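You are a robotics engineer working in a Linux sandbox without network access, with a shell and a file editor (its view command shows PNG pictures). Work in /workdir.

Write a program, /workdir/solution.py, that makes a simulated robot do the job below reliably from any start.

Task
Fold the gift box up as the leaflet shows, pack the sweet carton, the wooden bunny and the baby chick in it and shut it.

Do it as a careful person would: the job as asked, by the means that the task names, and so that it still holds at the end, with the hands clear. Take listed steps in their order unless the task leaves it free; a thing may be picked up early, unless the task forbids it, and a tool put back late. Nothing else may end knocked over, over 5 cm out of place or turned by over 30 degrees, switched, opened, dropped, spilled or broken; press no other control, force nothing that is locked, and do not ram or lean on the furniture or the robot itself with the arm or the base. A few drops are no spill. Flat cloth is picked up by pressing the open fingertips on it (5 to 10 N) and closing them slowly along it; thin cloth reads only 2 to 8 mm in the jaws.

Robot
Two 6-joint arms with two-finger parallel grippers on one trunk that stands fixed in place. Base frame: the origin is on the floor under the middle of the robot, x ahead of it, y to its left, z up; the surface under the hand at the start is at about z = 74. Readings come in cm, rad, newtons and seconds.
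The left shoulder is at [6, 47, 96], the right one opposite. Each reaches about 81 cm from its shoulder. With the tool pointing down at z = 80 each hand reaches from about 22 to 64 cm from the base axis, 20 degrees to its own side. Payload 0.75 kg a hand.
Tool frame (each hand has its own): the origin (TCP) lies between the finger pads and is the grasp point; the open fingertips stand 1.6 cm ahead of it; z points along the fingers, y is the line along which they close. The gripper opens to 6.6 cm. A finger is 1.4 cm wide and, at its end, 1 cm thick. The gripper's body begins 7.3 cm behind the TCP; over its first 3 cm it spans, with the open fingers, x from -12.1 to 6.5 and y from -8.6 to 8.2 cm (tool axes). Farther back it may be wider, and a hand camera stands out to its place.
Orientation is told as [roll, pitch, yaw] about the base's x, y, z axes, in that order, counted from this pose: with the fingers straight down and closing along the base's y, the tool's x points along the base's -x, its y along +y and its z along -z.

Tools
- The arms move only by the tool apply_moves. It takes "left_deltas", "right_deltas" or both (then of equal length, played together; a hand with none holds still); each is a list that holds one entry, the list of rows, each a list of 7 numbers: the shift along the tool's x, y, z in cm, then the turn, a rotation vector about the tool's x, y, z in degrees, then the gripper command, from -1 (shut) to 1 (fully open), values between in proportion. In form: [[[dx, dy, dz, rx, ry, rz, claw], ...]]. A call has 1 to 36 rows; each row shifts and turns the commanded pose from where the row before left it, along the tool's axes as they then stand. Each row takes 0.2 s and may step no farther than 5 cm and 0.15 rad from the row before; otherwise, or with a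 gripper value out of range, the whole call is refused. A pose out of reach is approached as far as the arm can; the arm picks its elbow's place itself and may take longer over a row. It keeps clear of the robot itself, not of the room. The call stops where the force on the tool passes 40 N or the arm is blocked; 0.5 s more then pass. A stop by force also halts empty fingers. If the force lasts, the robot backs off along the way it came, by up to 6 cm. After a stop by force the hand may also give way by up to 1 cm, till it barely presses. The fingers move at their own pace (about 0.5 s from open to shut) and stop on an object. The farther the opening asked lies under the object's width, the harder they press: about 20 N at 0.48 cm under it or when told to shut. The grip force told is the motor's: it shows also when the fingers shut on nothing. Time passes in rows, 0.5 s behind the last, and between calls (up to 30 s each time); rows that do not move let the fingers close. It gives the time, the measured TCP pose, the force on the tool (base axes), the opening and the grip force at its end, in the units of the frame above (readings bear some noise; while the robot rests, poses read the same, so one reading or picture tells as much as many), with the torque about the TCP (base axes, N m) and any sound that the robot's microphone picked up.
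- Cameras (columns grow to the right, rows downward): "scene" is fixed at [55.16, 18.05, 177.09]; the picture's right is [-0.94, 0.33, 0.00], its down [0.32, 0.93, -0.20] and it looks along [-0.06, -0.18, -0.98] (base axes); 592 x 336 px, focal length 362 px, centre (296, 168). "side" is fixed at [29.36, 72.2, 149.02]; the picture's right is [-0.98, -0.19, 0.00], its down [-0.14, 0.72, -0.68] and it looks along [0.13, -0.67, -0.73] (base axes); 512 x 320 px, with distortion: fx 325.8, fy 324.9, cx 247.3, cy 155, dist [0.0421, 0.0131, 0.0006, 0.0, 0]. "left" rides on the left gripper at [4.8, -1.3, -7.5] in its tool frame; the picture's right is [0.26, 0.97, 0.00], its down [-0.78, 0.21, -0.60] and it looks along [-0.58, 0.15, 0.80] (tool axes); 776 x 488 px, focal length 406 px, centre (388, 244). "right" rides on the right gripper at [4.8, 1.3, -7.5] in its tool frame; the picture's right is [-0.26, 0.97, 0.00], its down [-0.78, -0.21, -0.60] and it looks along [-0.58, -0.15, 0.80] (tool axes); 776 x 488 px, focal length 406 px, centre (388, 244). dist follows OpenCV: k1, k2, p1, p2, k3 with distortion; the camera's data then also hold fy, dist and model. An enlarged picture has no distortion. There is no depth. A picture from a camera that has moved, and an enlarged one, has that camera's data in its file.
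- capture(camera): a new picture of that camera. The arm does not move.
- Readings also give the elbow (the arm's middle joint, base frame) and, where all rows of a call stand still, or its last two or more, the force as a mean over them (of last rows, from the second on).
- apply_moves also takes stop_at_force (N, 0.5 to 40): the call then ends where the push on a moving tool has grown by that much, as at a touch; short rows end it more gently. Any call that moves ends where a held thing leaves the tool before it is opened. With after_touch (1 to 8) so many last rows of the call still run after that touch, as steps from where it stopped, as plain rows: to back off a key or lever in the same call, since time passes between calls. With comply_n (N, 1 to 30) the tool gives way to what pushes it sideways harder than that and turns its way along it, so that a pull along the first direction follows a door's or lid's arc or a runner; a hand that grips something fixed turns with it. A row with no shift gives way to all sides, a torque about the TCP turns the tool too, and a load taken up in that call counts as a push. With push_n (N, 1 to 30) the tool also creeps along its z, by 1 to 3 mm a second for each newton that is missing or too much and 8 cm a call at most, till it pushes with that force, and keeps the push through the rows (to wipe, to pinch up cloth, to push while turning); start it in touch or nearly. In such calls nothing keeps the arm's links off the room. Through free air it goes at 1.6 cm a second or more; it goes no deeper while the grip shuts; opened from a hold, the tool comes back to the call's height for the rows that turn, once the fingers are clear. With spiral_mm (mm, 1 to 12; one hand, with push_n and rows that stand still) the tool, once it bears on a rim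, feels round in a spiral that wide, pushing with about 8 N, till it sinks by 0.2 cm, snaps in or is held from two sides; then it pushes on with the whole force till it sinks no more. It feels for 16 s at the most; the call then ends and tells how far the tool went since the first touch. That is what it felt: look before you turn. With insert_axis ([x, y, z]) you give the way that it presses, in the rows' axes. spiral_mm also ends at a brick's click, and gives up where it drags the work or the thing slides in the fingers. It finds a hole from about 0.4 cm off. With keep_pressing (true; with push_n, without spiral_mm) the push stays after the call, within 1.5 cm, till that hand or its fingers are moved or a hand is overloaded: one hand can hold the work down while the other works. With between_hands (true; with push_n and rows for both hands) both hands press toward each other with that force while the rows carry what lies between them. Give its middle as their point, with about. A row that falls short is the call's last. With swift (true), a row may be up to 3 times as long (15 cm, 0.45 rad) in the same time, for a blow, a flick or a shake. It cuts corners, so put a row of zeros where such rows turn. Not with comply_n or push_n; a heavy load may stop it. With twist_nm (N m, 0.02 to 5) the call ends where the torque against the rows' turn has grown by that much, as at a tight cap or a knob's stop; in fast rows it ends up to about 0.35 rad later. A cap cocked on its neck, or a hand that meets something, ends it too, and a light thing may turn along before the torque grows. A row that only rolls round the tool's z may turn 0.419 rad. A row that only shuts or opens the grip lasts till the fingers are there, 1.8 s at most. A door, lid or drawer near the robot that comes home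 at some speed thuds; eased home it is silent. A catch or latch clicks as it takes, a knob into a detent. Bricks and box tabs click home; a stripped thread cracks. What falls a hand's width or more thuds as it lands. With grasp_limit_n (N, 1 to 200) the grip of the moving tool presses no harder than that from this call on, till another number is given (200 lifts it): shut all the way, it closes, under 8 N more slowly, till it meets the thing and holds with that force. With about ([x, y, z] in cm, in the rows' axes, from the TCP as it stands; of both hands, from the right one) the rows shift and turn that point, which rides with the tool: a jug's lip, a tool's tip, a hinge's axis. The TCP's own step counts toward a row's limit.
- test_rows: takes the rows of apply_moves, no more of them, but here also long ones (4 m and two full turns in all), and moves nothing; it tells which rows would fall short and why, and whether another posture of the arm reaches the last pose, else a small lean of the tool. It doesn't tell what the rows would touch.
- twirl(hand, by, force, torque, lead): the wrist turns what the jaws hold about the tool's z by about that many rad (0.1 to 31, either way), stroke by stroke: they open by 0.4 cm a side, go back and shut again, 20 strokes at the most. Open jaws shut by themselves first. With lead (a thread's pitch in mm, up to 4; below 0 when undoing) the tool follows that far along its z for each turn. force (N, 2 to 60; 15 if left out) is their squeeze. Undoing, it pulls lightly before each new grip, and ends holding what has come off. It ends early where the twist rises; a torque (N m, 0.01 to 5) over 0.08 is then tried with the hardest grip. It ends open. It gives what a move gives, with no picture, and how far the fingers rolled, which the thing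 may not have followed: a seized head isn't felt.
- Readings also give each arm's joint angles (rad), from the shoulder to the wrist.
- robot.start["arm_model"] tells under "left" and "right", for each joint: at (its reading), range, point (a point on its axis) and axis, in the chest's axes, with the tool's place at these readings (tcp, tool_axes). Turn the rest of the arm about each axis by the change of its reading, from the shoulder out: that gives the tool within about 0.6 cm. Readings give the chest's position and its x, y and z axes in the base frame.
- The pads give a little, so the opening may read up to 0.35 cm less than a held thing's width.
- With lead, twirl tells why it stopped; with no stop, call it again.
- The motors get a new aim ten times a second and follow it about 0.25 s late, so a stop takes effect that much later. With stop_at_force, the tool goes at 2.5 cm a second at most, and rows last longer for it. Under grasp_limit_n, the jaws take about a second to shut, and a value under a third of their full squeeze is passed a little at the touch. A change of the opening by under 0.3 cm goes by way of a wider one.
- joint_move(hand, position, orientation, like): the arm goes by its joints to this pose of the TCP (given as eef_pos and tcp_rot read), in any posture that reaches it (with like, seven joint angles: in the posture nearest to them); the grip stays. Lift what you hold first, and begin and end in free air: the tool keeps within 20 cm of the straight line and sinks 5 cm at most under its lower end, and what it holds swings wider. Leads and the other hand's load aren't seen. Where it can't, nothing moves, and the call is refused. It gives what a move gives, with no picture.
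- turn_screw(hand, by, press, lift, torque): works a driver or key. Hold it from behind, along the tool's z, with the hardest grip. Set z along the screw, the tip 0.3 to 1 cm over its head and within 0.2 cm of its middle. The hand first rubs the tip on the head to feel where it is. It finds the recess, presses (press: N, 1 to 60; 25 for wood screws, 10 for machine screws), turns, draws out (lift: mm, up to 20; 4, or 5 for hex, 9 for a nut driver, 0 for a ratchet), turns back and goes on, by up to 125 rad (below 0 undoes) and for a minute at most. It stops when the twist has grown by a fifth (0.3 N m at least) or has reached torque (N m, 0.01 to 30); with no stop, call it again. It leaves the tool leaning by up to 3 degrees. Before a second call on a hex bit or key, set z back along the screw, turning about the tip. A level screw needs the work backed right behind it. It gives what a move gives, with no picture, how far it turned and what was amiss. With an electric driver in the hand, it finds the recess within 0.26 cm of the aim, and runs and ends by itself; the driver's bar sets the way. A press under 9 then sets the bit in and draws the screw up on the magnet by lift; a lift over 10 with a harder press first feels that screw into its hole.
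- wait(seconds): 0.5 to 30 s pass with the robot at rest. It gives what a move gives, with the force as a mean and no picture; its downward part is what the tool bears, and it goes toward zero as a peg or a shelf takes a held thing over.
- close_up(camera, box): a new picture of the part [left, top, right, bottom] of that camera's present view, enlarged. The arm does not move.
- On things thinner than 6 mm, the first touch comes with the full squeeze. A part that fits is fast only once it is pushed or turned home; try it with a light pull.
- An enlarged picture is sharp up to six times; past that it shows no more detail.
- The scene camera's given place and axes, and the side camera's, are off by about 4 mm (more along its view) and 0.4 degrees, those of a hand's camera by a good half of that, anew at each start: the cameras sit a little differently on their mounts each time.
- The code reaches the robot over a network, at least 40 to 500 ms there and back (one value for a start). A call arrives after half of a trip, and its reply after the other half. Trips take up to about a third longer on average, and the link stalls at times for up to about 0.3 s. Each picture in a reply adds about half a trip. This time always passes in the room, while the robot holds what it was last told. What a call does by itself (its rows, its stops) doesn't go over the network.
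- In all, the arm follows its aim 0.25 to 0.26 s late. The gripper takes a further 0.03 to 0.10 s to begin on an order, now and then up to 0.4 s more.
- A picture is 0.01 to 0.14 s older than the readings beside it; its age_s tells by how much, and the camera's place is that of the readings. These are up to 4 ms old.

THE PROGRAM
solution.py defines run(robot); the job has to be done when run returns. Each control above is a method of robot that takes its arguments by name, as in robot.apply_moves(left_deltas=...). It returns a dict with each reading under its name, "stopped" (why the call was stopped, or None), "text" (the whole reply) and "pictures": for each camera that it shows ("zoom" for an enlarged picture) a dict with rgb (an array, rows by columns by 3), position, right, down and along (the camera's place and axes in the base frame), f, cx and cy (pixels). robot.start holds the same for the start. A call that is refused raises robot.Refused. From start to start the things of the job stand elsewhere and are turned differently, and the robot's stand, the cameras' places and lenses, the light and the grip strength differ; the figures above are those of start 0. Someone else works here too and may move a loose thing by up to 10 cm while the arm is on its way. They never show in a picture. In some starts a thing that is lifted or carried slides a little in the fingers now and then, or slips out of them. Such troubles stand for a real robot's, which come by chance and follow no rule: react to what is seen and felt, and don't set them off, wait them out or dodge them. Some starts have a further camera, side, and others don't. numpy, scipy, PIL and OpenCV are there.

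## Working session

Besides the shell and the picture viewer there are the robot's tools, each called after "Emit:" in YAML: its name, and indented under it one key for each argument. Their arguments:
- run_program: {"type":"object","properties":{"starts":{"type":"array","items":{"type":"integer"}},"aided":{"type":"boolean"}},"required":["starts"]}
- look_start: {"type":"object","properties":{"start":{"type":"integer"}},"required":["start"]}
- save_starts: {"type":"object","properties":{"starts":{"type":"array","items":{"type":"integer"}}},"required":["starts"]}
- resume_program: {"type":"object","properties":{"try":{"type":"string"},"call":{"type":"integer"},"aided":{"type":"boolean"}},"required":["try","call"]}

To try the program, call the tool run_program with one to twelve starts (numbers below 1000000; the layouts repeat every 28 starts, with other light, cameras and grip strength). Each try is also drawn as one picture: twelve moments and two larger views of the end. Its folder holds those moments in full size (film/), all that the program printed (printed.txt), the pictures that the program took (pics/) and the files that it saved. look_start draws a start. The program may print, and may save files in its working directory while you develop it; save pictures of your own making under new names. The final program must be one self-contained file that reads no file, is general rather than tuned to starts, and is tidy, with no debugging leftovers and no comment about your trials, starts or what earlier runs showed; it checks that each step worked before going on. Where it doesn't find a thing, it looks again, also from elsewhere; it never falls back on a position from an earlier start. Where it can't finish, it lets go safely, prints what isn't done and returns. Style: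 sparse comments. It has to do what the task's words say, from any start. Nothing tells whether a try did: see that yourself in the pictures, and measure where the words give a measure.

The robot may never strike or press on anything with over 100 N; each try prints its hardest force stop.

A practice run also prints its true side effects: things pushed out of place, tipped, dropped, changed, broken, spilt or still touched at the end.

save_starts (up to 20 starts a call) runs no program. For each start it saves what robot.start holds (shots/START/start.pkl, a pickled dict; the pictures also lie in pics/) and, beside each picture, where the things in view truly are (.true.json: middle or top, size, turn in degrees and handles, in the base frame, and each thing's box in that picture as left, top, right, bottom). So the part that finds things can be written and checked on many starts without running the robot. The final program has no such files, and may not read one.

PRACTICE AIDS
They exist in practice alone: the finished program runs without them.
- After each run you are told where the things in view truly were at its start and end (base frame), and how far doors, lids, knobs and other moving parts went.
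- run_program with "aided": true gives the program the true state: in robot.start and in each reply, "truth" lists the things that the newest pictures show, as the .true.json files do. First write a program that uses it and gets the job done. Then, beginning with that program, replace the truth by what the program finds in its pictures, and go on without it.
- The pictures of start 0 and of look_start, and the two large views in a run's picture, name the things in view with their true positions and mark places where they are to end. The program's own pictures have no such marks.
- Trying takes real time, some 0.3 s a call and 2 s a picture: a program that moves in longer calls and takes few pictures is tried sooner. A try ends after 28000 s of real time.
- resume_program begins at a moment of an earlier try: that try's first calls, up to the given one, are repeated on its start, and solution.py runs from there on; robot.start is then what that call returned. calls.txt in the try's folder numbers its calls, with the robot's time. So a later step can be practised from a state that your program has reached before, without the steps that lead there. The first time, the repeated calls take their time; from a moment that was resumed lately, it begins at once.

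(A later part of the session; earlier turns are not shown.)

Emit:
run_program:
  starts: [0,30,33,47,50,21,15,3,1,4,13,24]
  aided: true

```text
start 0: the program ran to its end; ended at 1024 s after 475 calls; force stops 0; side effects: none; picture: runs/068_start0/film.png
truly, at the start (base frame, cm): gift box middle [36.9, 21.0, 74.1], turned -96.0 degrees; sweet carton middle [56.2, -12.0, 75.5], turned -46.0 degrees; gift box inside top [37.3, 21.0, 74.2], turned -96.0 degrees; wooden bunny middle [50.6, -18.0, 75.3], turned -136.0 degrees; baby chick middle [44.6, -23.3, 76.1], turned -46.0 degrees; gift box right inner wall middle [34.8, 2.6, 74.1], turned to 0.0 degrees (shut 90.0, open 0.0); gift box right front ear middle [27.5, 10.8, 74.1], turned to -0.0 degrees (shut 90.0, open 0.0); gift box front wall middle [28.6, 22.0, 74.1], turned to -0.0 degrees (shut 90.0, open 0.0); gift box right outer wall middle [35.5, 9.0, 74.1], turned to -0.0 degrees (shut 90.0, open 0.0); gift box right wall top middle [35.2, 5.8, 74.1], turned to 0.0 degrees (shut 90.0, open 0.0); gift tray middle [50.5, -17.6, 74.5], turned -46.0 degrees; gift box right back ear middle [43.8, 9.0, 74.1], turned to 0.0 degrees (shut 90.0, open 0.0); gift box back wall middle [45.2, 20.1, 74.1], turned to -0.0 degrees (shut 90.0, open 0.0); gift box left front ear middle [30.0, 33.1, 74.1], turned to -0.0 degrees (shut 90.0, open 0.0); gift box left outer wall middle [38.2, 33.1, 74.1], turned to -0.0 degrees (shut 90.0, open 0.0); gift box left back ear middle [46.3, 31.2, 74.1], turned to 0.0 degrees (shut 90.0, open 0.0)
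truly, at the end (base frame, cm): gift box middle [39.4, 10.9, 74.1], turned -98.0 degrees; sweet carton middle [56.2, -12.0, 75.5], turned -46.0 degrees; gift box inside top [39.8, 10.9, 74.2], turned -98.0 degrees; wooden bunny middle [50.6, -18.0, 75.3], turned -136.0 degrees; baby chick middle [44.6, -23.3, 76.1], turned -46.0 degrees; gift box right lid wing middle [43.9, -0.3, 85.4], turned to -0.0 degrees (shut 90.0, open 0.0); gift box right wall top middle [37.5, -2.4, 78.5], turned to 35.3 degrees (shut 90.0, open 0.0); gift box right inner wall middle [37.9, 0.2, 79.9], turned to 77.5 degrees (shut 90.0, open 0.0); gift box left lid wing middle [46.8, 20.5, 85.4], turned to 0.6 degrees (shut 90.0, open 0.0); gift box right outer wall middle [37.8, -0.2, 76.2], turned to 43.5 degrees (shut 90.0, open 0.0); gift box left inner wall middle [41.9, 29.3, 74.1], turned to -0.1 degrees (shut 90.0, open 0.0); gift box left front ear middle [37.4, 20.3, 77.1], turned to 86.5 degrees (shut 90.0, open 0.0); gift box right front ear middle [34.9, 2.6, 77.1], turned to 89.5 degrees (shut 90.0, open 0.0); gift box left wall top middle [41.5, 26.1, 74.1], turned to -0.0 degrees (shut 90.0, open 0.0); gift box right back ear middle [41.5, 1.6, 77.2], turned to 86.1 degrees (shut 90.0, open 0.0); gift box tuck flap middle [45.4, 10.1, 93.2], turned to -0.5 degrees (shut 90.0, open 0.0)
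truly, parts that move: gift box right inner wall turns from 90 (shut) to 0 (open) degrees: 0 at the start, -0.2 to 138.6 on the way, 77.5 at the end; gift box right front ear turns from 90 (shut) to 0 (open) degrees: -0 at the start, -6.3 to 153 on the way, 89.5 at the end; gift box front wall turns from 90 (shut) to 0 (open) degrees: -0 at the start, -0 to 143.7 on the way, 85.4 at the end; gift box right outer wall turns from 90 (shut) to 0 (open) degrees: -0 at the start, -0.6 to 90.5 on the way, 43.5 at the end; gift box right wall top turns from 90 (shut) to 0 (open) degrees: 0 at the start, -0.5 to 66.3 on the way, 35.3 at the end; gift box right back ear turns from 90 (shut) to 0 (open) degrees: 0 at the start, -6.4 to 150.3 on the way, 86.1 at the end; gift box back wall turns from 90 (shut) to 0 (open) degrees: -0 at the start, -0 to 90.6 on the way, 83 at the end; gift box left front ear turns from 90 (shut) to 0 (open) degrees: -0 at the start, -6.3 to 146.8 on the way, 86.5 at the end

start 30: the program ran to its end; ended at 1202 s after 552 calls; force stops 0; side effects: none; picture: runs/068_start30/film.png
truly, at the start (base frame, cm): gift box middle [28.3, 2.4, 74.1], turned -115.0 degrees; sweet carton middle [41.9, -26.7, 75.5], turned -64.0 degrees; gift box inside top [28.6, 2.2, 74.2], turned -115.0 degrees; wooden bunny middle [34.7, -30.7, 75.3], turned -154.0 degrees; baby chick middle [27.3, -33.9, 76.1], turned -64.0 degrees; gift box back wall middle [35.8, -1.2, 74.1], turned to -0.0 degrees (shut 90.0, open 0.0); gift box left back ear middle [40.4, 9.0, 74.1], turned to 0.0 degrees (shut 90.0, open 0.0); gift box lid middle [43.2, -4.7, 74.1], turned to -0.0 degrees (shut 90.0, open 0.0); gift box left outer wall middle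 [33.4, 13.4, 74.1], turned to -0.0 degrees (shut 90.0, open 0.0); gift box left lid wing middle [47.8, 4.8, 74.1], turned to 0.0 degrees (shut 90.0, open 0.0); gift box right back ear middle [30.9, -11.2, 74.1], turned to 0.0 degrees (shut 90.0, open 0.0); gift box left wall top middle [34.8, 16.3, 74.1], turned to 0.0 degrees (shut 90.0, open 0.0); gift box front wall middle [20.7, 6.0, 74.1], turned to 0.0 degrees (shut 90.0, open 0.0); gift box right outer wall middle [23.1, -8.5, 74.1], turned to -0.0 degrees (shut 90.0, open 0.0); gift box right lid wing middle [38.9, -14.2, 74.1], turned to 0.0 degrees (shut 90.0, open 0.0); gift box tuck flap middle [50.4, -8.1, 74.1], turned to -0.0 degrees (shut 90.0, open 0.0)
truly, at the end (base frame, cm): gift box middle [41.7, 6.9, 74.1], turned -97.0 degrees; sweet carton middle [41.9, -26.4, 75.5], turned -64.0 degrees; gift box inside top [42.1, 6.8, 74.2], turned -97.0 degrees; wooden bunny middle [34.8, -30.4, 75.3], turned -154.0 degrees; baby chick middle [27.4, -33.6, 76.1], turned -64.0 degrees; gift box right lid wing middle [46.0, -4.3, 85.4], turned to -1.3 degrees (shut 90.0, open 0.0); gift box right inner wall middle [40.2, -4.4, 80.2], turned to 70.6 degrees (shut 90.0, open 0.0); gift box right wall top middle [39.9, -6.7, 78.2], turned to 33.9 degrees (shut 90.0, open 0.0); gift box left lid wing middle [48.7, 16.6, 85.4], turned to 0.5 degrees (shut 90.0, open 0.0); gift box right outer wall middle [40.2, -4.4, 76.1], turned to 40.6 degrees (shut 90.0, open 0.0); gift box left inner wall middle [44.0, 25.2, 74.1], turned to 0.4 degrees (shut 90.0, open 0.0); gift box right front ear middle [37.3, -1.6, 77.1], turned to 87.4 degrees (shut 90.0, open 0.0); gift box right back ear middle [43.7, -2.4, 77.1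], turned to 87.1 degrees (shut 90.0, open 0.0); gift box left front ear middle [39.6, 16.2, 77.1], turned to 87.7 degrees (shut 90.0, open 0.0); gift box tuck flap middle [47.1, 6.2, 93.2], turned to 0.2 degrees (shut 90.0, open 0.0); gift box left wall top middle [43.6, 22.1, 74.1], turned to -0.1 degrees (shut 90.0, open 0.0)
truly, parts that move: gift box back wall turns from 90 (shut) to 0 (open) degrees: -0 at the start, -0 to 92 on the way, 85.2 at the end; gift box left back ear turns from 90 (shut) to 0 (open) degrees: 0 at the start, -1.6 to 145.4 on the way, 85.5 at the end; gift box lid turns from 90 (shut) to 0 (open) degrees: -0 at the start, -2.1 to 20.2 on the way, 6.1 at the end; gift box left outer wall turns from 90 (shut) to 0 (open) degrees: -0 at the start, -0.3 to 0.4 on the way, 0.1 at the end; gift box left lid wing turns from 90 (shut) to 0 (open) degrees: 0 at the start, 0 to 1.3 on the way, 0.5 at the end; gift box right back ear turns from 90 (shut) to 0 (open) degrees: 0 at the start, -6.4 to 149.9 on the way, 87.1 at the end; gift box left wall top turns from 90 (shut) to 0 (open) degrees: 0 at the start, -0.7 to 3.1 on the way, -0.1 at the end; gift box front wall turns from 90 (shut) to 0 (open) degrees: 0 at the start, 0 to 143 on the way, 84.9 at the end

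start 33: the program ran to its end; ended at 987 s after 466 calls; force stops 0; side effects: none; picture: runs/068_start33/film.png
truly, at the start (base frame, cm): gift box middle [34.9, 8.1, 74.1], turned -87.0 degrees; sweet carton middle [54.2, -16.2, 75.5], turned -12.0 degrees; gift box inside top [35.3, 8.1, 74.2], turned -87.0 degrees; wooden bunny middle [52.9, -24.3, 75.3], turned -102.0 degrees; baby chick middle [50.8, -32.0, 76.1], turned -12.0 degrees; gift tray middle [52.5, -24.0, 74.5], turned -12.0 degrees; gift box right inner wall middle [35.8, -10.4, 74.1], turned to 0.0 degrees (shut 90.0, open 0.0); gift box front wall middle [26.6, 7.7, 74.1], turned to 0.0 degrees (shut 90.0, open 0.0); gift box back wall middle [43.2, 8.5, 74.1], turned to -0.0 degrees (shut 90.0, open 0.0); gift box right outer wall middle [35.5, -4.0, 74.1], turned to -0.0 degrees (shut 90.0, open 0.0); gift box right wall top middle [35.6, -7.2, 74.1], turned to 0.0 degrees (shut 90.0, open 0.0); gift box right front ear middle [27.2, -3.5, 74.1], turned to -0.0 degrees (shut 90.0, open 0.0); gift box left outer wall middle [34.3, 20.2, 74.1], turned to -0.0 degrees (shut 90.0, open 0.0); gift box right back ear middle [43.6, -2.7, 74.1], turned to 0.0 degrees (shut 90.0, open 0.0); gift box left front ear middle [26.2, 18.9, 74.1], turned to -0.0 degrees (shut 90.0, open 0.0); gift box left back ear middle [42.5, 19.7, 74.1], turned to 0.0 degrees (shut 90.0, open 0.0)
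truly, at the end (base frame, cm): gift box middle [41.6, 7.5, 74.1], turned -99.0 degrees; sweet carton middle [54.2, -16.2, 75.5], turned -12.0 degrees; gift box inside top [42.0, 7.5, 74.2], turned -99.0 degrees; wooden bunny middle [52.9, -24.3, 75.3], turned -102.0 degrees; baby chick middle [50.8, -32.0, 76.1], turned -12.0 degrees; gift box right lid wing middle [45.4, -3.7, 85.4], turned to 0.0 degrees (shut 90.0, open 0.0); gift box left lid wing middle [48.7, 17.0, 85.4], turned to 0.5 degrees (shut 90.0, open 0.0); gift box right wall top middle [39.5, -5.4, 78.9], turned to 25.9 degrees (shut 90.0, open 0.0); gift box right inner wall middle [39.9, -2.9, 80.5], turned to 77.6 degrees (shut 90.0, open 0.0); gift box left inner wall middle [44.5, 25.8, 74.1], turned to -0.0 degrees (shut 90.0, open 0.0); gift box left front ear middle [40.0, 16.9, 76.9], turned to 86.8 degrees (shut 90.0, open 0.0); gift box left wall top middle [44.0, 22.7, 74.1], turned to -0.0 degrees (shut 90.0, open 0.0); gift box right outer wall middle [39.8, -3.4, 76.4], turned to 48.9 degrees (shut 90.0, open 0.0); gift box right back ear middle [43.3, -1.9, 77.1], turned to 84.8 degrees (shut 90.0, open 0.0); gift box tuck flap middle [46.8, 6.7, 93.2], turned to -0.2 degrees (shut 90.0, open 0.0); gift box left outer wall middle [43.5, 19.5, 74.1], turned to 0.1 degrees (shut 90.0, open 0.0)
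truly, parts that move: gift box right inner wall turns from 90 (shut) to 0 (open) degrees: 0 at the start, -0.2 to 140.8 on the way, 77.6 at the end; gift box front wall turns from 90 (shut) to 0 (open) degrees: 0 at the start, 0 to 153.4 on the way, 90.2 at the end; gift box back wall turns from 90 (shut) to 0 (open) degrees: -0 at the start, -0 to 90.2 on the way, 85.6 at the end; gift box right outer wall turns from 90 (shut) to 0 (open) degrees: -0 at the start, -1.3 to 90.4 on the way, 48.9 at the end; gift box right wall top turns from 90 (shut) to 0 (open) degrees: 0 at the start, -0.6 to 52.6 on the way, 25.9 at the end; gift box right front ear turns from 90 (shut) to 0 (open) degrees: -0 at the start, -28.1 to 148.4 on the way, 87.7 at the end; gift box left outer wall turns from 90 (shut) to 0 (open) degrees: -0 at the start, -0 to 1.5 on the way, 0.1 at the end; gift box right back ear turns from 90 (shut) to 0 (open) degrees: 0 at the start, -6.4 to 149.3 on the way, 84.8 at the end

start 47: the program ran to its end; ended at 1006 s after 499 calls; force stops 0; side effects: gift box front is still touched; picture: runs/068_start47/film.png
truly, at the start (base frame, cm): gift box middle [33.7, 10.3, 74.1], turned -68.0 degrees; sweet carton middle [49.5, -30.9, 75.5], turned -167.0 degrees; gift box inside top [34.1, 10.5, 74.2], turned -68.0 degrees; wooden bunny middle [47.2, -23.0, 75.3], turned 103.0 degrees; baby chick middle [45.8, -15.1, 76.1], turned -167.0 degrees; gift box back wall middle [41.4, 13.5, 74.1], turned to -0.0 degrees (shut 90.0, open 0.0); gift box front wall middle [26.0, 7.2, 74.1], turned to 0.0 degrees (shut 90.0, open 0.0); gift box left outer wall middle [29.1, 21.5, 74.1], turned to -0.0 degrees (shut 90.0, open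 0.0); gift box left back ear middle [37.1, 23.8, 74.1], turned to 0.0 degrees (shut 90.0, open 0.0); gift box left front ear middle [21.9, 17.6, 74.1], turned to -0.0 degrees (shut 90.0, open 0.0); gift box right outer wall middle [38.2, -0.9, 74.1], turned to -0.0 degrees (shut 90.0, open 0.0); gift tray middle [47.7, -23.1, 74.5], turned -167.0 degrees; gift box left wall top middle [27.9, 24.5, 74.1], turned to 0.0 degrees (shut 90.0, open 0.0); gift box right back ear middle [45.5, 3.0, 74.1], turned to 0.0 degrees (shut 90.0, open 0.0); gift box right front ear middle [30.3, -3.1, 74.1], turned to -0.0 degrees (shut 90.0, open 0.0); gift box right inner wall middle [40.7, -6.8, 74.1], turned to 0.0 degrees (shut 90.0, open 0.0)
truly, at the end (base frame, cm): gift box middle [37.4, 12.9, 74.1], turned -92.0 degrees; sweet carton middle [49.5, -30.9, 75.5], turned -167.0 degrees; gift box inside top [37.8, 12.8, 74.2], turned -92.0 degrees; wooden bunny middle [47.2, -23.0, 75.3], turned 103.0 degrees; baby chick middle [45.8, -15.1, 76.1], turned -167.0 degrees; gift box front wall middle [32.1, 13.0, 77.1], turned to 90.2 degrees (shut 90.0, open 0.0); gift box left front ear middle [34.7, 21.9, 76.9], turned to 87.6 degrees (shut 90.0, open 0.0); gift box left back ear middle [41.1, 21.8, 77.2], turned to 85.8 degrees (shut 90.0, open 0.0); gift box left outer wall middle [37.8, 25.0, 74.1], turned to 0.1 degrees (shut 90.0, open 0.0); gift box back wall middle [43.2, 12.7, 77.1], turned to 82.0 degrees (shut 90.0, open 0.0); gift box right front ear middle [34.2, 4.0, 76.9], turned to 87.5 degrees (shut 90.0, open 0.0); gift box lid middle [43.7, 12.7, 85.3], turned to 7.1 degrees (shut 90.0, open 0.0); gift box left wall top middle [37.9, 28.2, 74.1], turned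 to -0.0 degrees (shut 90.0, open 0.0); gift box right inner wall middle [37.1, 2.8, 80.2], turned to 78.6 degrees (shut 90.0, open 0.0); gift box left lid wing middle [44.0, 23.2, 85.4], turned to -0.0 degrees (shut 90.0, open 0.0); gift box right back ear middle [40.6, 3.8, 77.2], turned to 87.1 degrees (shut 90.0, open 0.0)
truly, parts that move: gift box back wall turns from 90 (shut) to 0 (open) degrees: -0 at the start, -0 to 91.8 on the way, 82 at the end; gift box front wall turns from 90 (shut) to 0 (open) degrees: 0 at the start, -0.1 to 131.6 on the way, 90.2 at the end; gift box left outer wall turns from 90 (shut) to 0 (open) degrees: -0 at the start, -0 to 0.6 on the way, 0.1 at the end; gift box left back ear turns from 90 (shut) to 0 (open) degrees: 0 at the start, -1.2 to 146.4 on the way, 85.8 at the end; gift box left front ear turns from 90 (shut) to 0 (open) degrees: -0 at the start, -0 to 148.7 on the way, 87.6 at the end; gift box right outer wall turns from 90 (shut) to 0 (open) degrees: -0 at the start, -0.4 to 90.4 on the way, 58.6 at the end; gift box left wall top turns from 90 (shut) to 0 (open) degrees: 0 at the start, -0.1 to 0.1 on the way, -0 at the end; gift box right back ear turns from 90 (shut) to 0 (open) degrees: 0 at the start, -6.4 to 148.3 on the way, 87.1 at the end

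start 50: the program ran to its end; ended at 1007 s after 488 calls; force stops 0; side effects: none; picture: runs/068_start50/film.png
truly, at the start (base frame, cm): gift box middle [38.1, 10.8, 74.1], turned -83.0 degrees; sweet carton middle [43.1, -22.4, 75.5], turned -16.0 degrees; gift box inside top [38.5, 10.8, 74.2], turned -83.0 degrees; wooden bunny middle [41.3, -30.5, 75.3], turned -106.0 degrees; baby chick middle [38.7, -38.0, 76.1], turned -16.0 degrees; gift box front wall middle [29.9, 9.7, 74.1], turned to 0.0 degrees (shut 90.0, open 0.0); gift tray middle [40.9, -30.1, 74.5], turned -16.0 degrees; gift box right front ear middle [31.4, -1.4, 74.1], turned to -0.0 degrees (shut 90.0, open 0.0); gift box right outer wall middle [39.6, -1.3, 74.1], turned to -0.0 degrees (shut 90.0, open 0.0); gift box back wall middle [46.4, 11.8, 74.1], turned to -0.0 degrees (shut 90.0, open 0.0); gift box right wall top middle [40.0, -4.5, 74.1], turned to 0.0 degrees (shut 90.0, open 0.0); gift box left front ear middle [28.6, 20.9, 74.1], turned to -0.0 degrees (shut 90.0, open 0.0); gift box right back ear middle [47.6, 0.7, 74.1], turned to 0.0 degrees (shut 90.0, open 0.0); gift box left outer wall middle [36.6, 22.8, 74.1], turned to -0.0 degrees (shut 90.0, open 0.0); gift box right inner wall middle [40.4, -7.6, 74.1], turned to 0.0 degrees (shut 90.0, open 0.0); gift box left wall top middle [36.2, 26.0, 74.1], turned to 0.0 degrees (shut 90.0, open 0.0)
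truly, at the end (base frame, cm): gift box middle [41.5, 10.3, 74.1], turned -95.0 degrees; sweet carton middle [43.1, -22.4, 75.5], turned -16.0 degrees; gift box inside top [41.9, 10.3, 74.2], turned -95.0 degrees; wooden bunny middle [41.3, -30.5, 75.3], turned -106.0 degrees; baby chick middle [38.7, -38.0, 76.1], turned -16.0 degrees; gift box right lid wing middle [47.6, -0.7, 85.3], turned to -0.0 degrees (shut 90.0, open 0.0); gift box right wall top middle [40.4, -3.0, 78.6], turned to 31.9 degrees (shut 90.0, open 0.0); gift box right inner wall middle [40.6, -0.4, 80.1], turned to 76.6 degrees (shut 90.0, open 0.0); gift box left lid wing middle [49.3, 20.2, 85.3], turned to 0.6 degrees (shut 90.0, open 0.0); gift box left inner wall middle [43.0, 28.8, 74.1], turned to 0.0 degrees (shut 90.0, open 0.0); gift box right outer wall middle [40.5, -0.9, 76.2], turned to 45.0 degrees (shut 90.0, open 0.0); gift box left front ear middle [38.7, 19.5, 77.3], turned to 87.8 degrees (shut 90.0, open 0.0); gift box right front ear middle [37.2, 1.7, 77.3], turned to 88.5 degrees (shut 90.0, open 0.0); gift box left wall top middle [42.8, 25.6, 74.1], turned to -0.0 degrees (shut 90.0, open 0.0); gift box right back ear middle [44.4, 1.2, 77.4], turned to 89.0 degrees (shut 90.0, open 0.0); gift box left outer wall middle [42.5, 22.4, 74.1], turned to 0.0 degrees (shut 90.0, open 0.0)
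truly, parts that move: gift box front wall turns from 90 (shut) to 0 (open) degrees: 0 at the start, 0 to 135.5 on the way, 80.1 at the end; gift box right front ear turns from 90 (shut) to 0 (open) degrees: -0 at the start, -0 to 149.5 on the way, 88.5 at the end; gift box right outer wall turns from 90 (shut) to 0 (open) degrees: -0 at the start, -1 to 90.6 on the way, 45 at the end; gift box back wall turns from 90 (shut) to 0 (open) degrees: -0 at the start, -0 to 90.5 on the way, 78.3 at the end; gift box right wall top turns from 90 (shut) to 0 (open) degrees: 0 at the start, -0.7 to 60.2 on the way, 31.9 at the end; gift box left front ear turns from 90 (shut) to 0 (open) degrees: -0 at the start, -0 to 149 on the way, 87.8 at the end; gift box right back ear turns from 90 (shut) to 0 (open) degrees: 0 at the start, -6.5 to 151.4 on the way, 89 at the end; gift box left outer wall turns from 90 (shut) to 0 (open) degrees: -0 at the start, -0 to 0.7 on the way, 0 at the end

start 21: the program ran to its end; ended at 562 s after 241 calls; force stops 1, the hardest at 40 N; side effects: gift box right inner is still touched; picture: runs/068_start21/film.png
truly, at the start (base frame, cm): gift box middle [33.1, 17.9, 74.1], turned -100.0 degrees; sweet carton middle [49.7, -19.6, 75.5], turned -123.0 degrees; gift box inside top [33.5, 17.9, 74.2], turned -100.0 degrees; wooden bunny middle [42.6, -15.5, 75.3], turned 147.0 degrees; baby chick middle [36.1, -10.8, 76.1], turned -123.0 degrees; gift tray middle [43.0, -15.3, 74.5], turned -123.0 degrees; gift box right inner wall middle [29.8, -0.3, 74.1], turned to 0.0 degrees (shut 90.0, open 0.0); gift box front wall middle [25.0, 19.5, 74.1], turned to 0.0 degrees (shut 90.0, open 0.0); gift box right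 wall top middle [30.3, 2.9, 74.1], turned to 0.0 degrees (shut 90.0, open 0.0); gift box right outer wall middle [30.9, 6.0, 74.1], turned to -0.0 degrees (shut 90.0, open 0.0); gift box right front ear middle [23.1, 8.4, 74.1], turned to -0.0 degrees (shut 90.0, open 0.0); gift box back wall middle [41.4, 16.4, 74.1], turned to -0.0 degrees (shut 90.0, open 0.0); gift box right back ear middle [39.2, 5.4, 74.1], turned to 0.0 degrees (shut 90.0, open 0.0); gift box left front ear middle [27.1, 30.4, 74.1], turned to -0.0 degrees (shut 90.0, open 0.0); gift box left outer wall middle [35.3, 29.8, 74.1], turned to -0.0 degrees (shut 90.0, open 0.0); gift box left back ear middle [43.2, 27.5, 74.1], turned to 0.0 degrees (shut 90.0, open 0.0)
truly, at the end (base frame, cm): gift box middle [43.2, 17.0, 74.1], turned -103.0 degrees; sweet carton middle [49.8, -19.9, 75.5], turned -121.0 degrees; gift box inside top [43.5, 16.9, 74.2], turned -103.0 degrees; wooden bunny middle [42.5, -15.9, 75.3], turned 149.0 degrees; baby chick middle [35.9, -11.4, 76.1], turned -121.0 degrees; gift box right inner wall middle [38.8, -1.0, 74.1], turned to 0.4 degrees (shut 90.0, open 0.0); gift box right wall top middle [39.6, 2.1, 74.1], turned to -0.2 degrees (shut 90.0, open 0.0); gift box right outer wall middle [40.3, 5.2, 74.1], turned to -0.3 degrees (shut 90.0, open 0.0); gift box right back ear middle [46.2, 4.8, 76.9], turned to -1.2 degrees (shut 90.0, open 0.0); gift box right front ear middle [34.8, 7.5, 76.9], turned to 0.1 degrees (shut 90.0, open 0.0); gift box left front ear middle [40.0, 29.3, 76.9], turned to 0.1 degrees (shut 90.0, open 0.0); gift box front wall middle [37.4, 18.4, 77.0], turned to 78.2 degrees (shut 90.0, open 0.0); gift box right lid wing middle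 [47.3, 5.4, 85.4], turned to -18.7 degrees (shut 90.0, open 0.0); gift tray middle [42.9, -15.8, 74.5], turned -121.0 degrees; gift box left outer wall middle [46.0, 28.8, 74.1], turned to 0.1 degrees (shut 90.0, open 0.0); gift box left lid wing middle [51.4, 25.8, 85.4], turned to 0.8 degrees (shut 90.0, open 0.0)
truly, parts that move: gift box right inner wall turns from 90 (shut) to 0 (open) degrees: 0 at the start, -0.2 to 8.8 on the way, 0.4 at the end; gift box front wall turns from 90 (shut) to 0 (open) degrees: 0 at the start, 0 to 133.3 on the way, 78.2 at the end; gift box right wall top turns from 90 (shut) to 0 (open) degrees: 0 at the start, -0.6 to 3.5 on the way, -0.2 at the end; gift box right outer wall turns from 90 (shut) to 0 (open) degrees: -0 at the start, -0.3 to 2 on the way, -0.3 at the end; gift box right front ear turns from 90 (shut) to 0 (open) degrees: -0 at the start, -0 to 1.4 on the way, 0.1 at the end; gift box back wall turns from 90 (shut) to 0 (open) degrees: -0 at the start, -0 to 120.3 on the way, 83.7 at the end; gift box right back ear turns from 90 (shut) to 0 (open) degrees: 0 at the start, -6.4 to 1 on the way, -1.2 at the end; gift box left front ear turns from 90 (shut) to 0 (open) degrees: -0 at the start, -0 to 0.1 on the way, 0.1 at the end

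start 15: the program ran to its end; ended at 1082 s after 426 calls; force stops 0; side effects: none; picture: runs/068_start15/film.png
truly, at the start (base frame, cm): gift box middle [30.1, 15.3, 74.1], turned -74.0 degrees; sweet carton middle [52.8, 1.5, 75.5], turned -3.0 degrees; gift box inside top [30.5, 15.4, 74.2], turned -74.0 degrees; wooden bunny middle [52.8, -6.7, 75.3], turned -93.0 degrees; baby chick middle [52.0, -14.7, 76.1], turned -3.0 degrees; gift box right inner wall middle [35.2, -2.5, 74.1], turned to 0.0 degrees (shut 90.0, open 0.0); gift box back wall middle [38.2, 17.6, 74.1], turned to -0.0 degrees (shut 90.0, open 0.0); gift box lid middle [46.1, 19.8, 74.1], turned to -0.0 degrees (shut 90.0, open 0.0); gift box left back ear middle [34.9, 28.3, 74.1], turned to 0.0 degrees (shut 90.0, open 0.0); gift box left lid wing middle [43.3, 29.9, 74.1], turned to 0.0 degrees (shut 90.0, open 0.0); gift box right wall top middle [34.3, 0.5, 74.1], turned to 0.0 degrees (shut 90.0, open 0.0); gift box right outer wall middle [33.4, 3.6, 74.1], turned to -0.0 degrees (shut 90.0, open 0.0); gift box tuck flap middle [53.7, 22.0, 74.1], turned to -0.0 degrees (shut 90.0, open 0.0); gift box right front ear middle [25.3, 2.3, 74.1], turned to -0.0 degrees (shut 90.0, open 0.0); gift box left outer wall middle [26.8, 26.9, 74.1], turned to -0.0 degrees (shut 90.0, open 0.0); gift box right lid wing middle [49.1, 9.7, 74.1], turned to 0.0 degrees (shut 90.0, open 0.0)
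truly, at the end (base frame, cm): gift box middle [35.3, 13.0, 74.1], turned -95.0 degrees; sweet carton middle [52.8, 1.3, 75.5], turned -3.0 degrees; gift box inside top [35.7, 12.9, 74.2], turned -95.0 degrees; wooden bunny middle [52.8, -6.9, 75.3], turned -93.0 degrees; baby chick middle [52.0, -14.9, 76.1], turned -3.0 degrees; gift box right lid wing middle [40.1, 2.0, 85.4], turned to 0.7 degrees (shut 90.0, open 0.0); gift box left lid wing middle [41.8, 23.0, 85.4], turned to 0.2 degrees (shut 90.0, open 0.0); gift box right wall top middle [34.3, 0.1, 79.0], turned to 27.2 degrees (shut 90.0, open 0.0); gift box right inner wall middle [34.5, 2.7, 80.3], turned to 79.9 degrees (shut 90.0, open 0.0); gift box left inner wall middle [36.7, 31.4, 74.1], turned to -0.0 degrees (shut 90.0, open 0.0); gift box left front ear middle [32.8, 22.2, 77.1], turned to 86.1 degrees (shut 90.0, open 0.0); gift box left wall top middle [36.5, 28.2, 74.1], turned to -0.0 degrees (shut 90.0, open 0.0); gift box right outer wall middle [34.4, 2.0, 76.4], turned to 50.6 degrees (shut 90.0, open 0.0); gift box right front ear middle [31.4, 4.4, 77.1], turned to 89.2 degrees (shut 90.0, open 0.0); gift box left outer wall middle [36.2, 25.0, 74.1], turned to 0.1 degrees (shut 90.0, open 0.0); gift box left back ear middle [39.2, 21.6, 77.1], turned to 87.1 degrees (shut 90.0, open 0.0)
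truly, parts that move: gift box right inner wall turns from 90 (shut) to 0 (open) degrees: 0 at the start, 0 to 140.4 on the way, 79.9 at the end; gift box back wall turns from 90 (shut) to 0 (open) degrees: -0 at the start, -0 to 90.5 on the way, 84.9 at the end; gift box lid turns from 90 (shut) to 0 (open) degrees: -0 at the start, -1.1 to 21.6 on the way, 6.9 at the end; gift box left back ear turns from 90 (shut) to 0 (open) degrees: 0 at the start, -1.4 to 147.7 on the way, 87.1 at the end; gift box left lid wing turns from 90 (shut) to 0 (open) degrees: 0 at the start, -0.1 to 0.4 on the way, 0.2 at the end; gift box right wall top turns from 90 (shut) to 0 (open) degrees: 0 at the start, -0.6 to 53.7 on the way, 27.2 at the end; gift box right outer wall turns from 90 (shut) to 0 (open) degrees: -0 at the start, -0.1 to 90.5 on the way, 50.6 at the end; gift box tuck flap turns from 90 (shut) to 0 (open) degrees: -0 at the start, -1.3 to 0.9 on the way, -0.2 at the end

start 3: the program ran to its end; ended at 1183 s after 552 calls; force stops 0; side effects: none; picture: runs/068_start3/film.png
truly, at the start (base frame, cm): gift box middle [32.3, 2.9, 74.1], turned -105.0 degrees; sweet carton middle [41.2, -26.6, 75.5], turned 18.0 degrees; gift box inside top [32.7, 2.8, 74.2], turned -105.0 degrees; wooden bunny middle [44.2, -34.3, 75.3], turned -72.0 degrees; baby chick middle [46.3, -42.0, 76.1], turned 18.0 degrees; gift box right outer wall middle [29.2, -8.8, 74.1], turned to -0.0 degrees (shut 90.0, open 0.0); gift box front wall middle [24.3, 5.0, 74.1], turned to 0.0 degrees (shut 90.0, open 0.0); gift box right wall top middle [28.4, -12.0, 74.1], turned to 0.0 degrees (shut 90.0, open 0.0); gift box back wall middle [40.4, 0.7,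 74.1], turned to -0.0 degrees (shut 90.0, open 0.0); gift box right back ear middle [37.3, -10.1, 74.1], turned to 0.0 degrees (shut 90.0, open 0.0); gift box right inner wall middle [27.5, -15.0, 74.1], turned to 0.0 degrees (shut 90.0, open 0.0); gift box left front ear middle [27.3, 15.8, 74.1], turned to -0.0 degrees (shut 90.0, open 0.0); gift box left outer wall middle [35.4, 14.5, 74.1], turned to -0.0 degrees (shut 90.0, open 0.0); gift box left back ear middle [43.1, 11.5, 74.1], turned to 0.0 degrees (shut 90.0, open 0.0); gift box lid middle [48.3, -1.4, 74.1], turned to -0.0 degrees (shut 90.0, open 0.0); gift box right lid wing middle [45.7, -11.6, 74.1], turned to 0.0 degrees (shut 90.0, open 0.0)
truly, at the end (base frame, cm): gift box middle [42.6, 7.5, 74.1], turned -101.0 degrees; sweet carton middle [41.2, -26.6, 75.5], turned 18.0 degrees; gift box inside top [43.0, 7.4, 74.2], turned -101.0 degrees; wooden bunny middle [44.2, -34.3, 75.3], turned -72.0 degrees; baby chick middle [46.3, -42.0, 76.1], turned 18.0 degrees; gift box right lid wing middle [46.0, -3.9, 85.4], turned to 1.4 degrees (shut 90.0, open 0.0); gift box right wall top middle [40.1, -5.4, 78.8], turned to 37.0 degrees (shut 90.0, open 0.0); gift box right inner wall middle [40.6, -2.7, 80.2], turned to 72.2 degrees (shut 90.0, open 0.0); gift box left lid wing middle [50.1, 16.7, 85.4], turned to 0.3 degrees (shut 90.0, open 0.0); gift box right outer wall middle [40.5, -3.4, 76.4], turned to 48.3 degrees (shut 90.0, open 0.0); gift box right back ear middle [44.0, -1.9, 77.1], turned to 86.9 degrees (shut 90.0, open 0.0); gift box left inner wall middle [46.2, 25.7, 74.1], turned to 0.3 degrees (shut 90.0, open 0.0); gift box left front ear middle [41.1, 16.7, 77.1], turned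 to 91.5 degrees (shut 90.0, open 0.0); gift box right front ear middle [37.7, -0.6, 77.1], turned to 88.2 degrees (shut 90.0, open 0.0); gift box tuck flap middle [47.7, 6.5, 93.2], turned to 0.7 degrees (shut 90.0, open 0.0); gift box left wall top middle [45.6, 22.5, 74.1], turned to -0.2 degrees (shut 90.0, open 0.0)
truly, parts that move: gift box right outer wall turns from 90 (shut) to 0 (open) degrees: -0 at the start, -0.1 to 90.9 on the way, 48.3 at the end; gift box front wall turns from 90 (shut) to 0 (open) degrees: 0 at the start, 0 to 143.1 on the way, 85.1 at the end; gift box right wall top turns from 90 (shut) to 0 (open) degrees: 0 at the start, -0.6 to 67.3 on the way, 37 at the end; gift box back wall turns from 90 (shut) to 0 (open) degrees: -0 at the start, -0 to 91.7 on the way, 85.9 at the end; gift box right back ear turns from 90 (shut) to 0 (open) degrees: 0 at the start, -6.7 to 151.1 on the way, 86.9 at the end; gift box right inner wall turns from 90 (shut) to 0 (open) degrees: 0 at the start, 0 to 126.3 on the way, 72.2 at the end; gift box left front ear turns from 90 (shut) to 0 (open) degrees: -0 at the start, -6.2 to 155.3 on the way, 91.5 at the end; gift box left outer wall turns from 90 (shut) to 0 (open) degrees: -0 at the start, -0.3 to 0.4 on the way, 0.1 at the end

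start 1: the program ran to its end; ended at 411 s after 182 calls; force stops 0; side effects: none; picture: runs/068_start1/film.png
truly, at the start (base frame, cm): gift box middle [32.3, 12.7, 74.1], turned -102.0 degrees; sweet carton middle [46.5, -21.9, 75.5], turned -67.0 degrees; gift box inside top [32.7, 12.6, 74.2], turned -102.0 degrees; wooden bunny middle [39.1, -25.5, 75.3], turned -157.0 degrees; baby chick middle [31.6, -28.3, 76.1], turned -67.0 degrees; gift box back wall middle [40.4, 10.9, 74.1], turned to -0.0 degrees (shut 90.0, open 0.0); gift box right back ear middle [37.9, 0.0, 74.1], turned to 0.0 degrees (shut 90.0, open 0.0); gift box right outer wall middle [29.7, 0.9, 74.1], turned to -0.0 degrees (shut 90.0, open 0.0); gift box right wall top middle [29.0, -2.3, 74.1], turned to 0.0 degrees (shut 90.0, open 0.0); gift box front wall middle [24.1, 14.4, 74.1], turned to 0.0 degrees (shut 90.0, open 0.0); gift box right front ear middle [21.9, 3.5, 74.1], turned to -0.0 degrees (shut 90.0, open 0.0); gift box right inner wall middle [28.4, -5.4, 74.1], turned to 0.0 degrees (shut 90.0, open 0.0); gift tray middle [39.1, -25.0, 74.5], turned -67.0 degrees; gift box right lid wing middle [46.4, -1.1, 74.1], turned to 0.0 degrees (shut 90.0, open 0.0); gift box lid middle [48.5, 9.2, 74.1], turned to -0.0 degrees (shut 90.0, open 0.0); gift box left back ear middle [42.6, 21.9, 74.1], turned to 0.0 degrees (shut 90.0, open 0.0)
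truly, at the end (base frame, cm): gift box middle [32.3, 12.7, 74.1], turned -102.0 degrees; sweet carton middle [46.5, -21.9, 75.5], turned -67.0 degrees; gift box inside top [32.7, 12.6, 74.2], turned -102.0 degrees; wooden bunny middle [39.1, -25.5, 75.3], turned -157.0 degrees; baby chick middle [31.6, -28.3, 76.1], turned -67.0 degrees; blue t-shirt middle [31.0, -63.8, 76.3]; gift box left inner wall middle [36.2, 30.8, 74.1], turned to 0.0 degrees (shut 90.0, open 0.0); checked napkin middle [51.5, -60.1, 75.5]; gift box left wall top middle [35.5, 27.7, 74.1], turned to 0.0 degrees (shut 90.0, open 0.0); gift box left front ear middle [26.6, 25.4, 74.1], turned to -0.0 degrees (shut 90.0, open 0.0); gift box left outer wall middle [34.8, 24.5, 74.1], turned to -0.0 degrees (shut 90.0, open 0.0); gift tray middle [39.1, -25.0, 74.5], turned -67.0 degrees
truly, parts that move: gift box back wall turns from 90 (shut) to 0 (open) degrees: -0 at the start, -0 to -0 on the way, -0 at the end; gift box right back ear turns from 90 (shut) to 0 (open) degrees: 0 at the start, 0 to 0 on the way, 0 at the end; gift box right outer wall turns from 90 (shut) to 0 (open) degrees: -0 at the start, -0 to -0 on the way, -0 at the end; gift box right wall top turns from 90 (shut) to 0 (open) degrees: 0 at the start, 0 to 0 on the way, 0 at the end; gift box front wall turns from 90 (shut) to 0 (open) degrees: 0 at the start, 0 to 0 on the way, 0 at the end; gift box right front ear turns from 90 (shut) to 0 (open) degrees: -0 at the start, -0 to -0 on the way, -0 at the end; gift box right inner wall turns from 90 (shut) to 0 (open) degrees: 0 at the start, 0 to 0 on the way, 0 at the end; gift box right lid wing turns from 90 (shut) to 0 (open) degrees: 0 at the start, 0 to 0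 on the way, 0 at the end

start 4: the program ran to its end; ended at 972 s after 461 calls; force stops 0; side effects: none; picture: runs/068_start4/film.png
truly, at the start (base frame, cm): gift box middle [36.9, 14.2, 74.1], turned -91.0 degrees; sweet carton middle [61.8, -23.1, 75.5], turned -143.0 degrees; gift box inside top [37.3, 14.2, 74.2], turned -91.0 degrees; wooden bunny middle [56.5, -16.8, 75.3], turned 127.0 degrees; baby chick middle [52.1, -10.1, 76.1], turned -143.0 degrees; gift box front wall middle [28.5, 14.3, 74.1], turned to -0.0 degrees (shut 90.0, open 0.0); gift box right front ear middle [28.6, 3.1, 74.1], turned to -0.0 degrees (shut 90.0, open 0.0); gift box left front ear middle [28.8, 25.5, 74.1], turned to -0.0 degrees (shut 90.0, open 0.0); gift box right outer wall middle [36.7, 2.1, 74.1], turned to -0.0 degrees (shut 90.0, open 0.0); gift box back wall middle [45.2, 14.1, 74.1], turned to -0.0 degrees (shut 90.0, open 0.0); gift box left outer wall middle [37.0, 26.3, 74.1], turned to -0.0 degrees (shut 90.0, open 0.0); gift box right wall top middle [36.7, -1.1, 74.1], turned to 0.0 degrees (shut 90.0, open 0.0); gift box left wall top middle [37.0, 29.5, 74.1], turned to 0.0 degrees (shut 90.0, open 0.0); gift box right inner wall middle [36.7, -4.3, 74.1], turned to 0.0 degrees (shut 90.0, open 0.0); gift box right back ear middle [44.9, 3.0, 74.1], turned to 0.0 degrees (shut 90.0, open 0.0); gift box left back ear middle [45.1, 25.3, 74.1], turned to 0.0 degrees (shut 90.0, open 0.0)
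truly, at the end (base frame, cm): gift box middle [38.8, 9.9, 74.1], turned -95.0 degrees; sweet carton middle [61.8, -23.1, 75.5], turned -143.0 degrees; gift box inside top [39.2, 9.9, 74.2], turned -95.0 degrees; wooden bunny middle [56.5, -16.8, 75.3], turned 127.0 degrees; baby chick middle [52.1, -10.1, 76.1], turned -143.0 degrees; gift box right lid wing middle [43.9, -1.0, 85.4], turned to -1.0 degrees (shut 90.0, open 0.0); gift box left lid wing middle [45.6, 19.9, 85.4], turned to 0.5 degrees (shut 90.0, open 0.0); gift box right wall top middle [37.8, -2.9, 79.1], turned to 35.0 degrees (shut 90.0, open 0.0); gift box right inner wall middle [38.0, -0.1, 80.1], turned to 76.5 degrees (shut 90.0, open 0.0); gift box left inner wall middle [40.4, 28.4, 74.1], turned to -0.0 degrees (shut 90.0, open 0.0); gift box left front ear middle [36.2, 19.0, 77.2], turned to 89.0 degrees (shut 90.0, open 0.0); gift box right outer wall middle [37.9, -1.0, 76.5], turned to 51.6 degrees (shut 90.0, open 0.0); gift box left wall top middle [40.1, 25.2, 74.1], turned to -0.0 degrees (shut 90.0, open 0.0); gift box right front ear middle [34.7, 1.3, 77.2], turned to 88.0 degrees (shut 90.0, open 0.0); gift box right back ear middle [41.4, 0.7, 77.2], turned to 86.3 degrees (shut 90.0, open 0.0); gift box left back ear middle [42.9, 18.6, 77.2], turned to 85.3 degrees (shut 90.0, open 0.0)
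truly, parts that move: gift box front wall turns from 90 (shut) to 0 (open) degrees: -0 at the start, -0 to 139.2 on the way, 82.5 at the end; gift box right front ear turns from 90 (shut) to 0 (open) degrees: -0 at the start, -1.9 to 148.7 on the way, 88 at the end; gift box left front ear turns from 90 (shut) to 0 (open) degrees: -0 at the start, -1.9 to 150.7 on the way, 89 at the end; gift box right outer wall turns from 90 (shut) to 0 (open) degrees: -0 at the start, -1 to 90.5 on the way, 51.6 at the end; gift box back wall turns from 90 (shut) to 0 (open) degrees: -0 at the start, -0 to 92.2 on the way, 83.7 at the end; gift box left outer wall turns from 90 (shut) to 0 (open) degrees: -0 at the start, -0 to 0.3 on the way, 0.1 at the end; gift box right wall top turns from 90 (shut) to 0 (open) degrees: 0 at the start, -0.6 to 64.1 on the way, 35 at the end; gift box left wall top turns from 90 (shut) to 0 (open) degrees: 0 at the start, -0.1 to 0 on the way, -0 at the end

start 13: the program ran to its end; ended at 1022 s after 440 calls; force stops 0; side effects: none; picture: runs/068_start13/film.png
truly, at the start (base frame, cm): gift box middle [33.5, 16.0, 74.1], turned -76.0 degrees; sweet carton middle [29.9, -26.0, 75.5], turned 126.0 degrees; gift box inside top [33.9, 16.1, 74.2], turned -76.0 degrees; wooden bunny middle [36.3, -20.8, 75.3], turned 36.0 degrees; baby chick middle [43.0, -16.4, 76.1], turned 126.0 degrees; gift box right outer wall middle [36.3, 4.2, 74.1], turned to -0.0 degrees (shut 90.0, open 0.0); gift box front wall middle [25.4, 14.0, 74.1], turned to 0.0 degrees (shut 90.0, open 0.0); gift box right front ear middle [28.2, 3.2, 74.1], turned to -0.0 degrees (shut 90.0, open 0.0); gift box back wall middle [41.6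, 17.9, 74.1], turned to -0.0 degrees (shut 90.0, open 0.0); gift box right wall top middle [37.1, 1.1, 74.1], turned to 0.0 degrees (shut 90.0, open 0.0); gift box right back ear middle [44.1, 7.0, 74.1], turned to 0.0 degrees (shut 90.0, open 0.0); gift box right inner wall middle [37.8, -2.0, 74.1], turned to 0.0 degrees (shut 90.0, open 0.0); gift box left outer wall middle [30.6, 27.7, 74.1], turned to -0.0 degrees (shut 90.0, open 0.0); gift box left front ear middle [22.9, 24.9, 74.1], turned to -0.0 degrees (shut 90.0, open 0.0); gift box left back ear middle [38.8, 28.8, 74.1], turned to 0.0 degrees (shut 90.0, open 0.0); gift box lid middle [49.6, 19.9, 74.1], turned to -0.0 degrees (shut 90.0, open 0.0)
truly, at the end (base frame, cm): gift box middle [34.8, 13.9, 74.1], turned -97.0 degrees; sweet carton middle [29.8, -26.3, 75.5], turned 126.0 degrees; gift box inside top [35.2, 13.8, 74.2], turned -97.0 degrees; wooden bunny middle [36.2, -21.2, 75.3], turned 36.0 degrees; baby chick middle [43.0, -16.9, 76.1], turned 126.0 degrees; gift box right lid wing middle [39.4, 2.8, 85.4], turned to 0.5 degrees (shut 90.0, open 0.0); gift box left lid wing middle [41.8, 23.6, 85.4], turned to 0.7 degrees (shut 90.0, open 0.0); gift box right wall top middle [33.3, 1.1, 79.0], turned to 29.1 degrees (shut 90.0, open 0.0); gift box right inner wall middle [33.6, 3.8, 80.3], turned to 78.7 degrees (shut 90.0, open 0.0); gift box left inner wall middle [36.9, 32.2, 74.2], turned to -0.0 degrees (shut 90.0, open 0.0); gift box right outer wall middle [33.5, 3.0, 76.5], turned to 51.6 degrees (shut 90.0, open 0.0); gift box left front ear middle [32.6, 23.0, 77.1], turned to 90.6 degrees (shut 90.0, open 0.0); gift box left wall top middle [36.5, 29.1, 74.1], turned to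 -0.0 degrees (shut 90.0, open 0.0); gift box right front ear middle [30.6, 5.4, 77.1], turned to 89.5 degrees (shut 90.0, open 0.0); gift box right back ear middle [37.0, 4.6, 77.2], turned to 87.8 degrees (shut 90.0, open 0.0); gift box tuck flap middle [40.5, 13.2, 93.2], turned to -0.3 degrees (shut 90.0, open 0.0)
truly, parts that move: gift box right outer wall turns from 90 (shut) to 0 (open) degrees: -0 at the start, -0.7 to 90.5 on the way, 51.6 at the end; gift box front wall turns from 90 (shut) to 0 (open) degrees: 0 at the start, 0 to 144.7 on the way, 86.1 at the end; gift box right front ear turns from 90 (shut) to 0 (open) degrees: -0 at the start, -7.9 to 151.3 on the way, 89.5 at the end; gift box back wall turns from 90 (shut) to 0 (open) degrees: -0 at the start, -0 to 91 on the way, 84.2 at the end; gift box right wall top turns from 90 (shut) to 0 (open) degrees: 0 at the start, -0.5 to 53.6 on the way, 29.1 at the end; gift box right back ear turns from 90 (shut) to 0 (open) degrees: 0 at the start, -6.4 to 148.4 on the way, 87.8 at the end; gift box right inner wall turns from 90 (shut) to 0 (open) degrees: 0 at the start, -0.1 to 141.2 on the way, 78.7 at the end; gift box left outer wall turns from 90 (shut) to 0 (open) degrees: -0 at the start, -0 to 0.6 on the way, 0.4 at the end

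start 24: the program ran to its end; ended at 1221 s after 553 calls; force stops 0; side effects: none; picture: runs/068_start24/film.png
truly, at the start (base frame, cm): gift box middle [36.8, 11.9, 74.1], turned -114.0 degrees; sweet carton middle [58.1, -22.1, 75.5], turned -98.0 degrees; gift box inside top [37.2, 11.8, 74.2], turned -114.0 degrees; wooden bunny middle [49.9, -21.4, 75.3], turned 172.0 degrees; baby chick middle [42.0, -19.9, 76.1], turned -98.0 degrees; gift box right inner wall middle [29.3, -5.0, 74.1], turned to 0.0 degrees (shut 90.0, open 0.0); gift box right wall top middle [30.6, -2.1, 74.1], turned to 0.0 degrees (shut 90.0, open 0.0); gift box right front ear middle [24.8, 5.0, 74.1], turned to -0.0 degrees (shut 90.0, open 0.0); gift box right outer wall middle [31.9, 0.9, 74.1], turned to -0.0 degrees (shut 90.0, open 0.0); gift box right back ear middle [39.7, -1.6, 74.1], turned to 0.0 degrees (shut 90.0, open 0.0); gift box front wall middle [29.2, 15.3, 74.1], turned to 0.0 degrees (shut 90.0, open 0.0); gift box right lid wing middle [47.8, -4.4, 74.1], turned to 0.0 degrees (shut 90.0, open 0.0); gift tray middle [50.2, -21.0, 74.5], turned -98.0 degrees; gift box back wall middle [44.4, 8.5, 74.1], turned to -0.0 degrees (shut 90.0, open 0.0); gift box left front ear middle [33.8, 25.5, 74.1], turned to -0.0 degrees (shut 90.0, open 0.0); gift box left outer wall middle [41.7, 23.0, 74.1], turned to -0.0 degrees (shut 90.0, open 0.0)
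truly, at the end (base frame, cm): gift box middle [37.9, 13.4, 74.1], turned -92.0 degrees; sweet carton middle [58.1, -22.1, 75.5], turned -98.0 degrees; gift box inside top [38.3, 13.4, 74.2], turned -92.0 degrees; wooden bunny middle [49.9, -21.4, 75.3], turned 172.0 degrees; baby chick middle [42.0, -19.9, 76.1], turned -98.0 degrees; gift box left lid wing middle [44.5, 23.7, 85.4], turned to 0.0 degrees (shut 90.0, open 0.0); gift box right lid wing middle [43.7, 2.7, 85.4], turned to 1.1 degrees (shut 90.0, open 0.0); gift box right wall top middle [37.5, 0.6, 79.1], turned to 34.7 degrees (shut 90.0, open 0.0); gift box right inner wall middle [37.6, 3.3, 80.5], turned to 69.0 degrees (shut 90.0, open 0.0); gift box left inner wall middle [38.5, 31.9, 74.1], turned to 0.2 degrees (shut 90.0, open 0.0); gift box left wall top middle [38.4, 28.7, 74.1], turned to -0.1 degrees (shut 90.0, open 0.0); gift box left front ear middle [34.9, 22.4, 77.1], turned to 88.1 degrees (shut 90.0, open 0.0); gift box right outer wall middle [37.6, 2.4, 76.5], turned to 51.7 degrees (shut 90.0, open 0.0); gift box left back ear middle [41.6, 22.3, 77.2], turned to 84.5 degrees (shut 90.0, open 0.0); gift box right front ear middle [34.4, 4.6, 77.1], turned to 87.7 degrees (shut 90.0, open 0.0); gift box left outer wall middle [38.3, 25.5, 74.1], turned to 0.1 degrees (shut 90.0, open 0.0)
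truly, parts that move: gift box right inner wall turns from 90 (shut) to 0 (open) degrees: 0 at the start, 0 to 130.4 on the way, 69 at the end; gift box right wall top turns from 90 (shut) to 0 (open) degrees: 0 at the start, -2.7 to 68.6 on the way, 34.7 at the end; gift box right front ear turns from 90 (shut) to 0 (open) degrees: -0 at the start, -5.5 to 148.1 on the way, 87.7 at the end; gift box right outer wall turns from 90 (shut) to 0 (open) degrees: -0 at the start, -0.1 to 90.5 on the way, 51.7 at the end; gift box right back ear turns from 90 (shut) to 0 (open) degrees: 0 at the start, -1.2 to 150.6 on the way, 87.5 at the end; gift box front wall turns from 90 (shut) to 0 (open) degrees: 0 at the start, 0 to 142.6 on the way, 84.8 at the end; gift box right lid wing turns from 90 (shut) to 0 (open) degrees: 0 at the start, -0.2 to 2 on the way, 1.1 at the end; gift box back wall turns from 90 (shut) to 0 (open) degrees: -0 at the start, -0 to 93.1 on the way, 82.9 at the end
```

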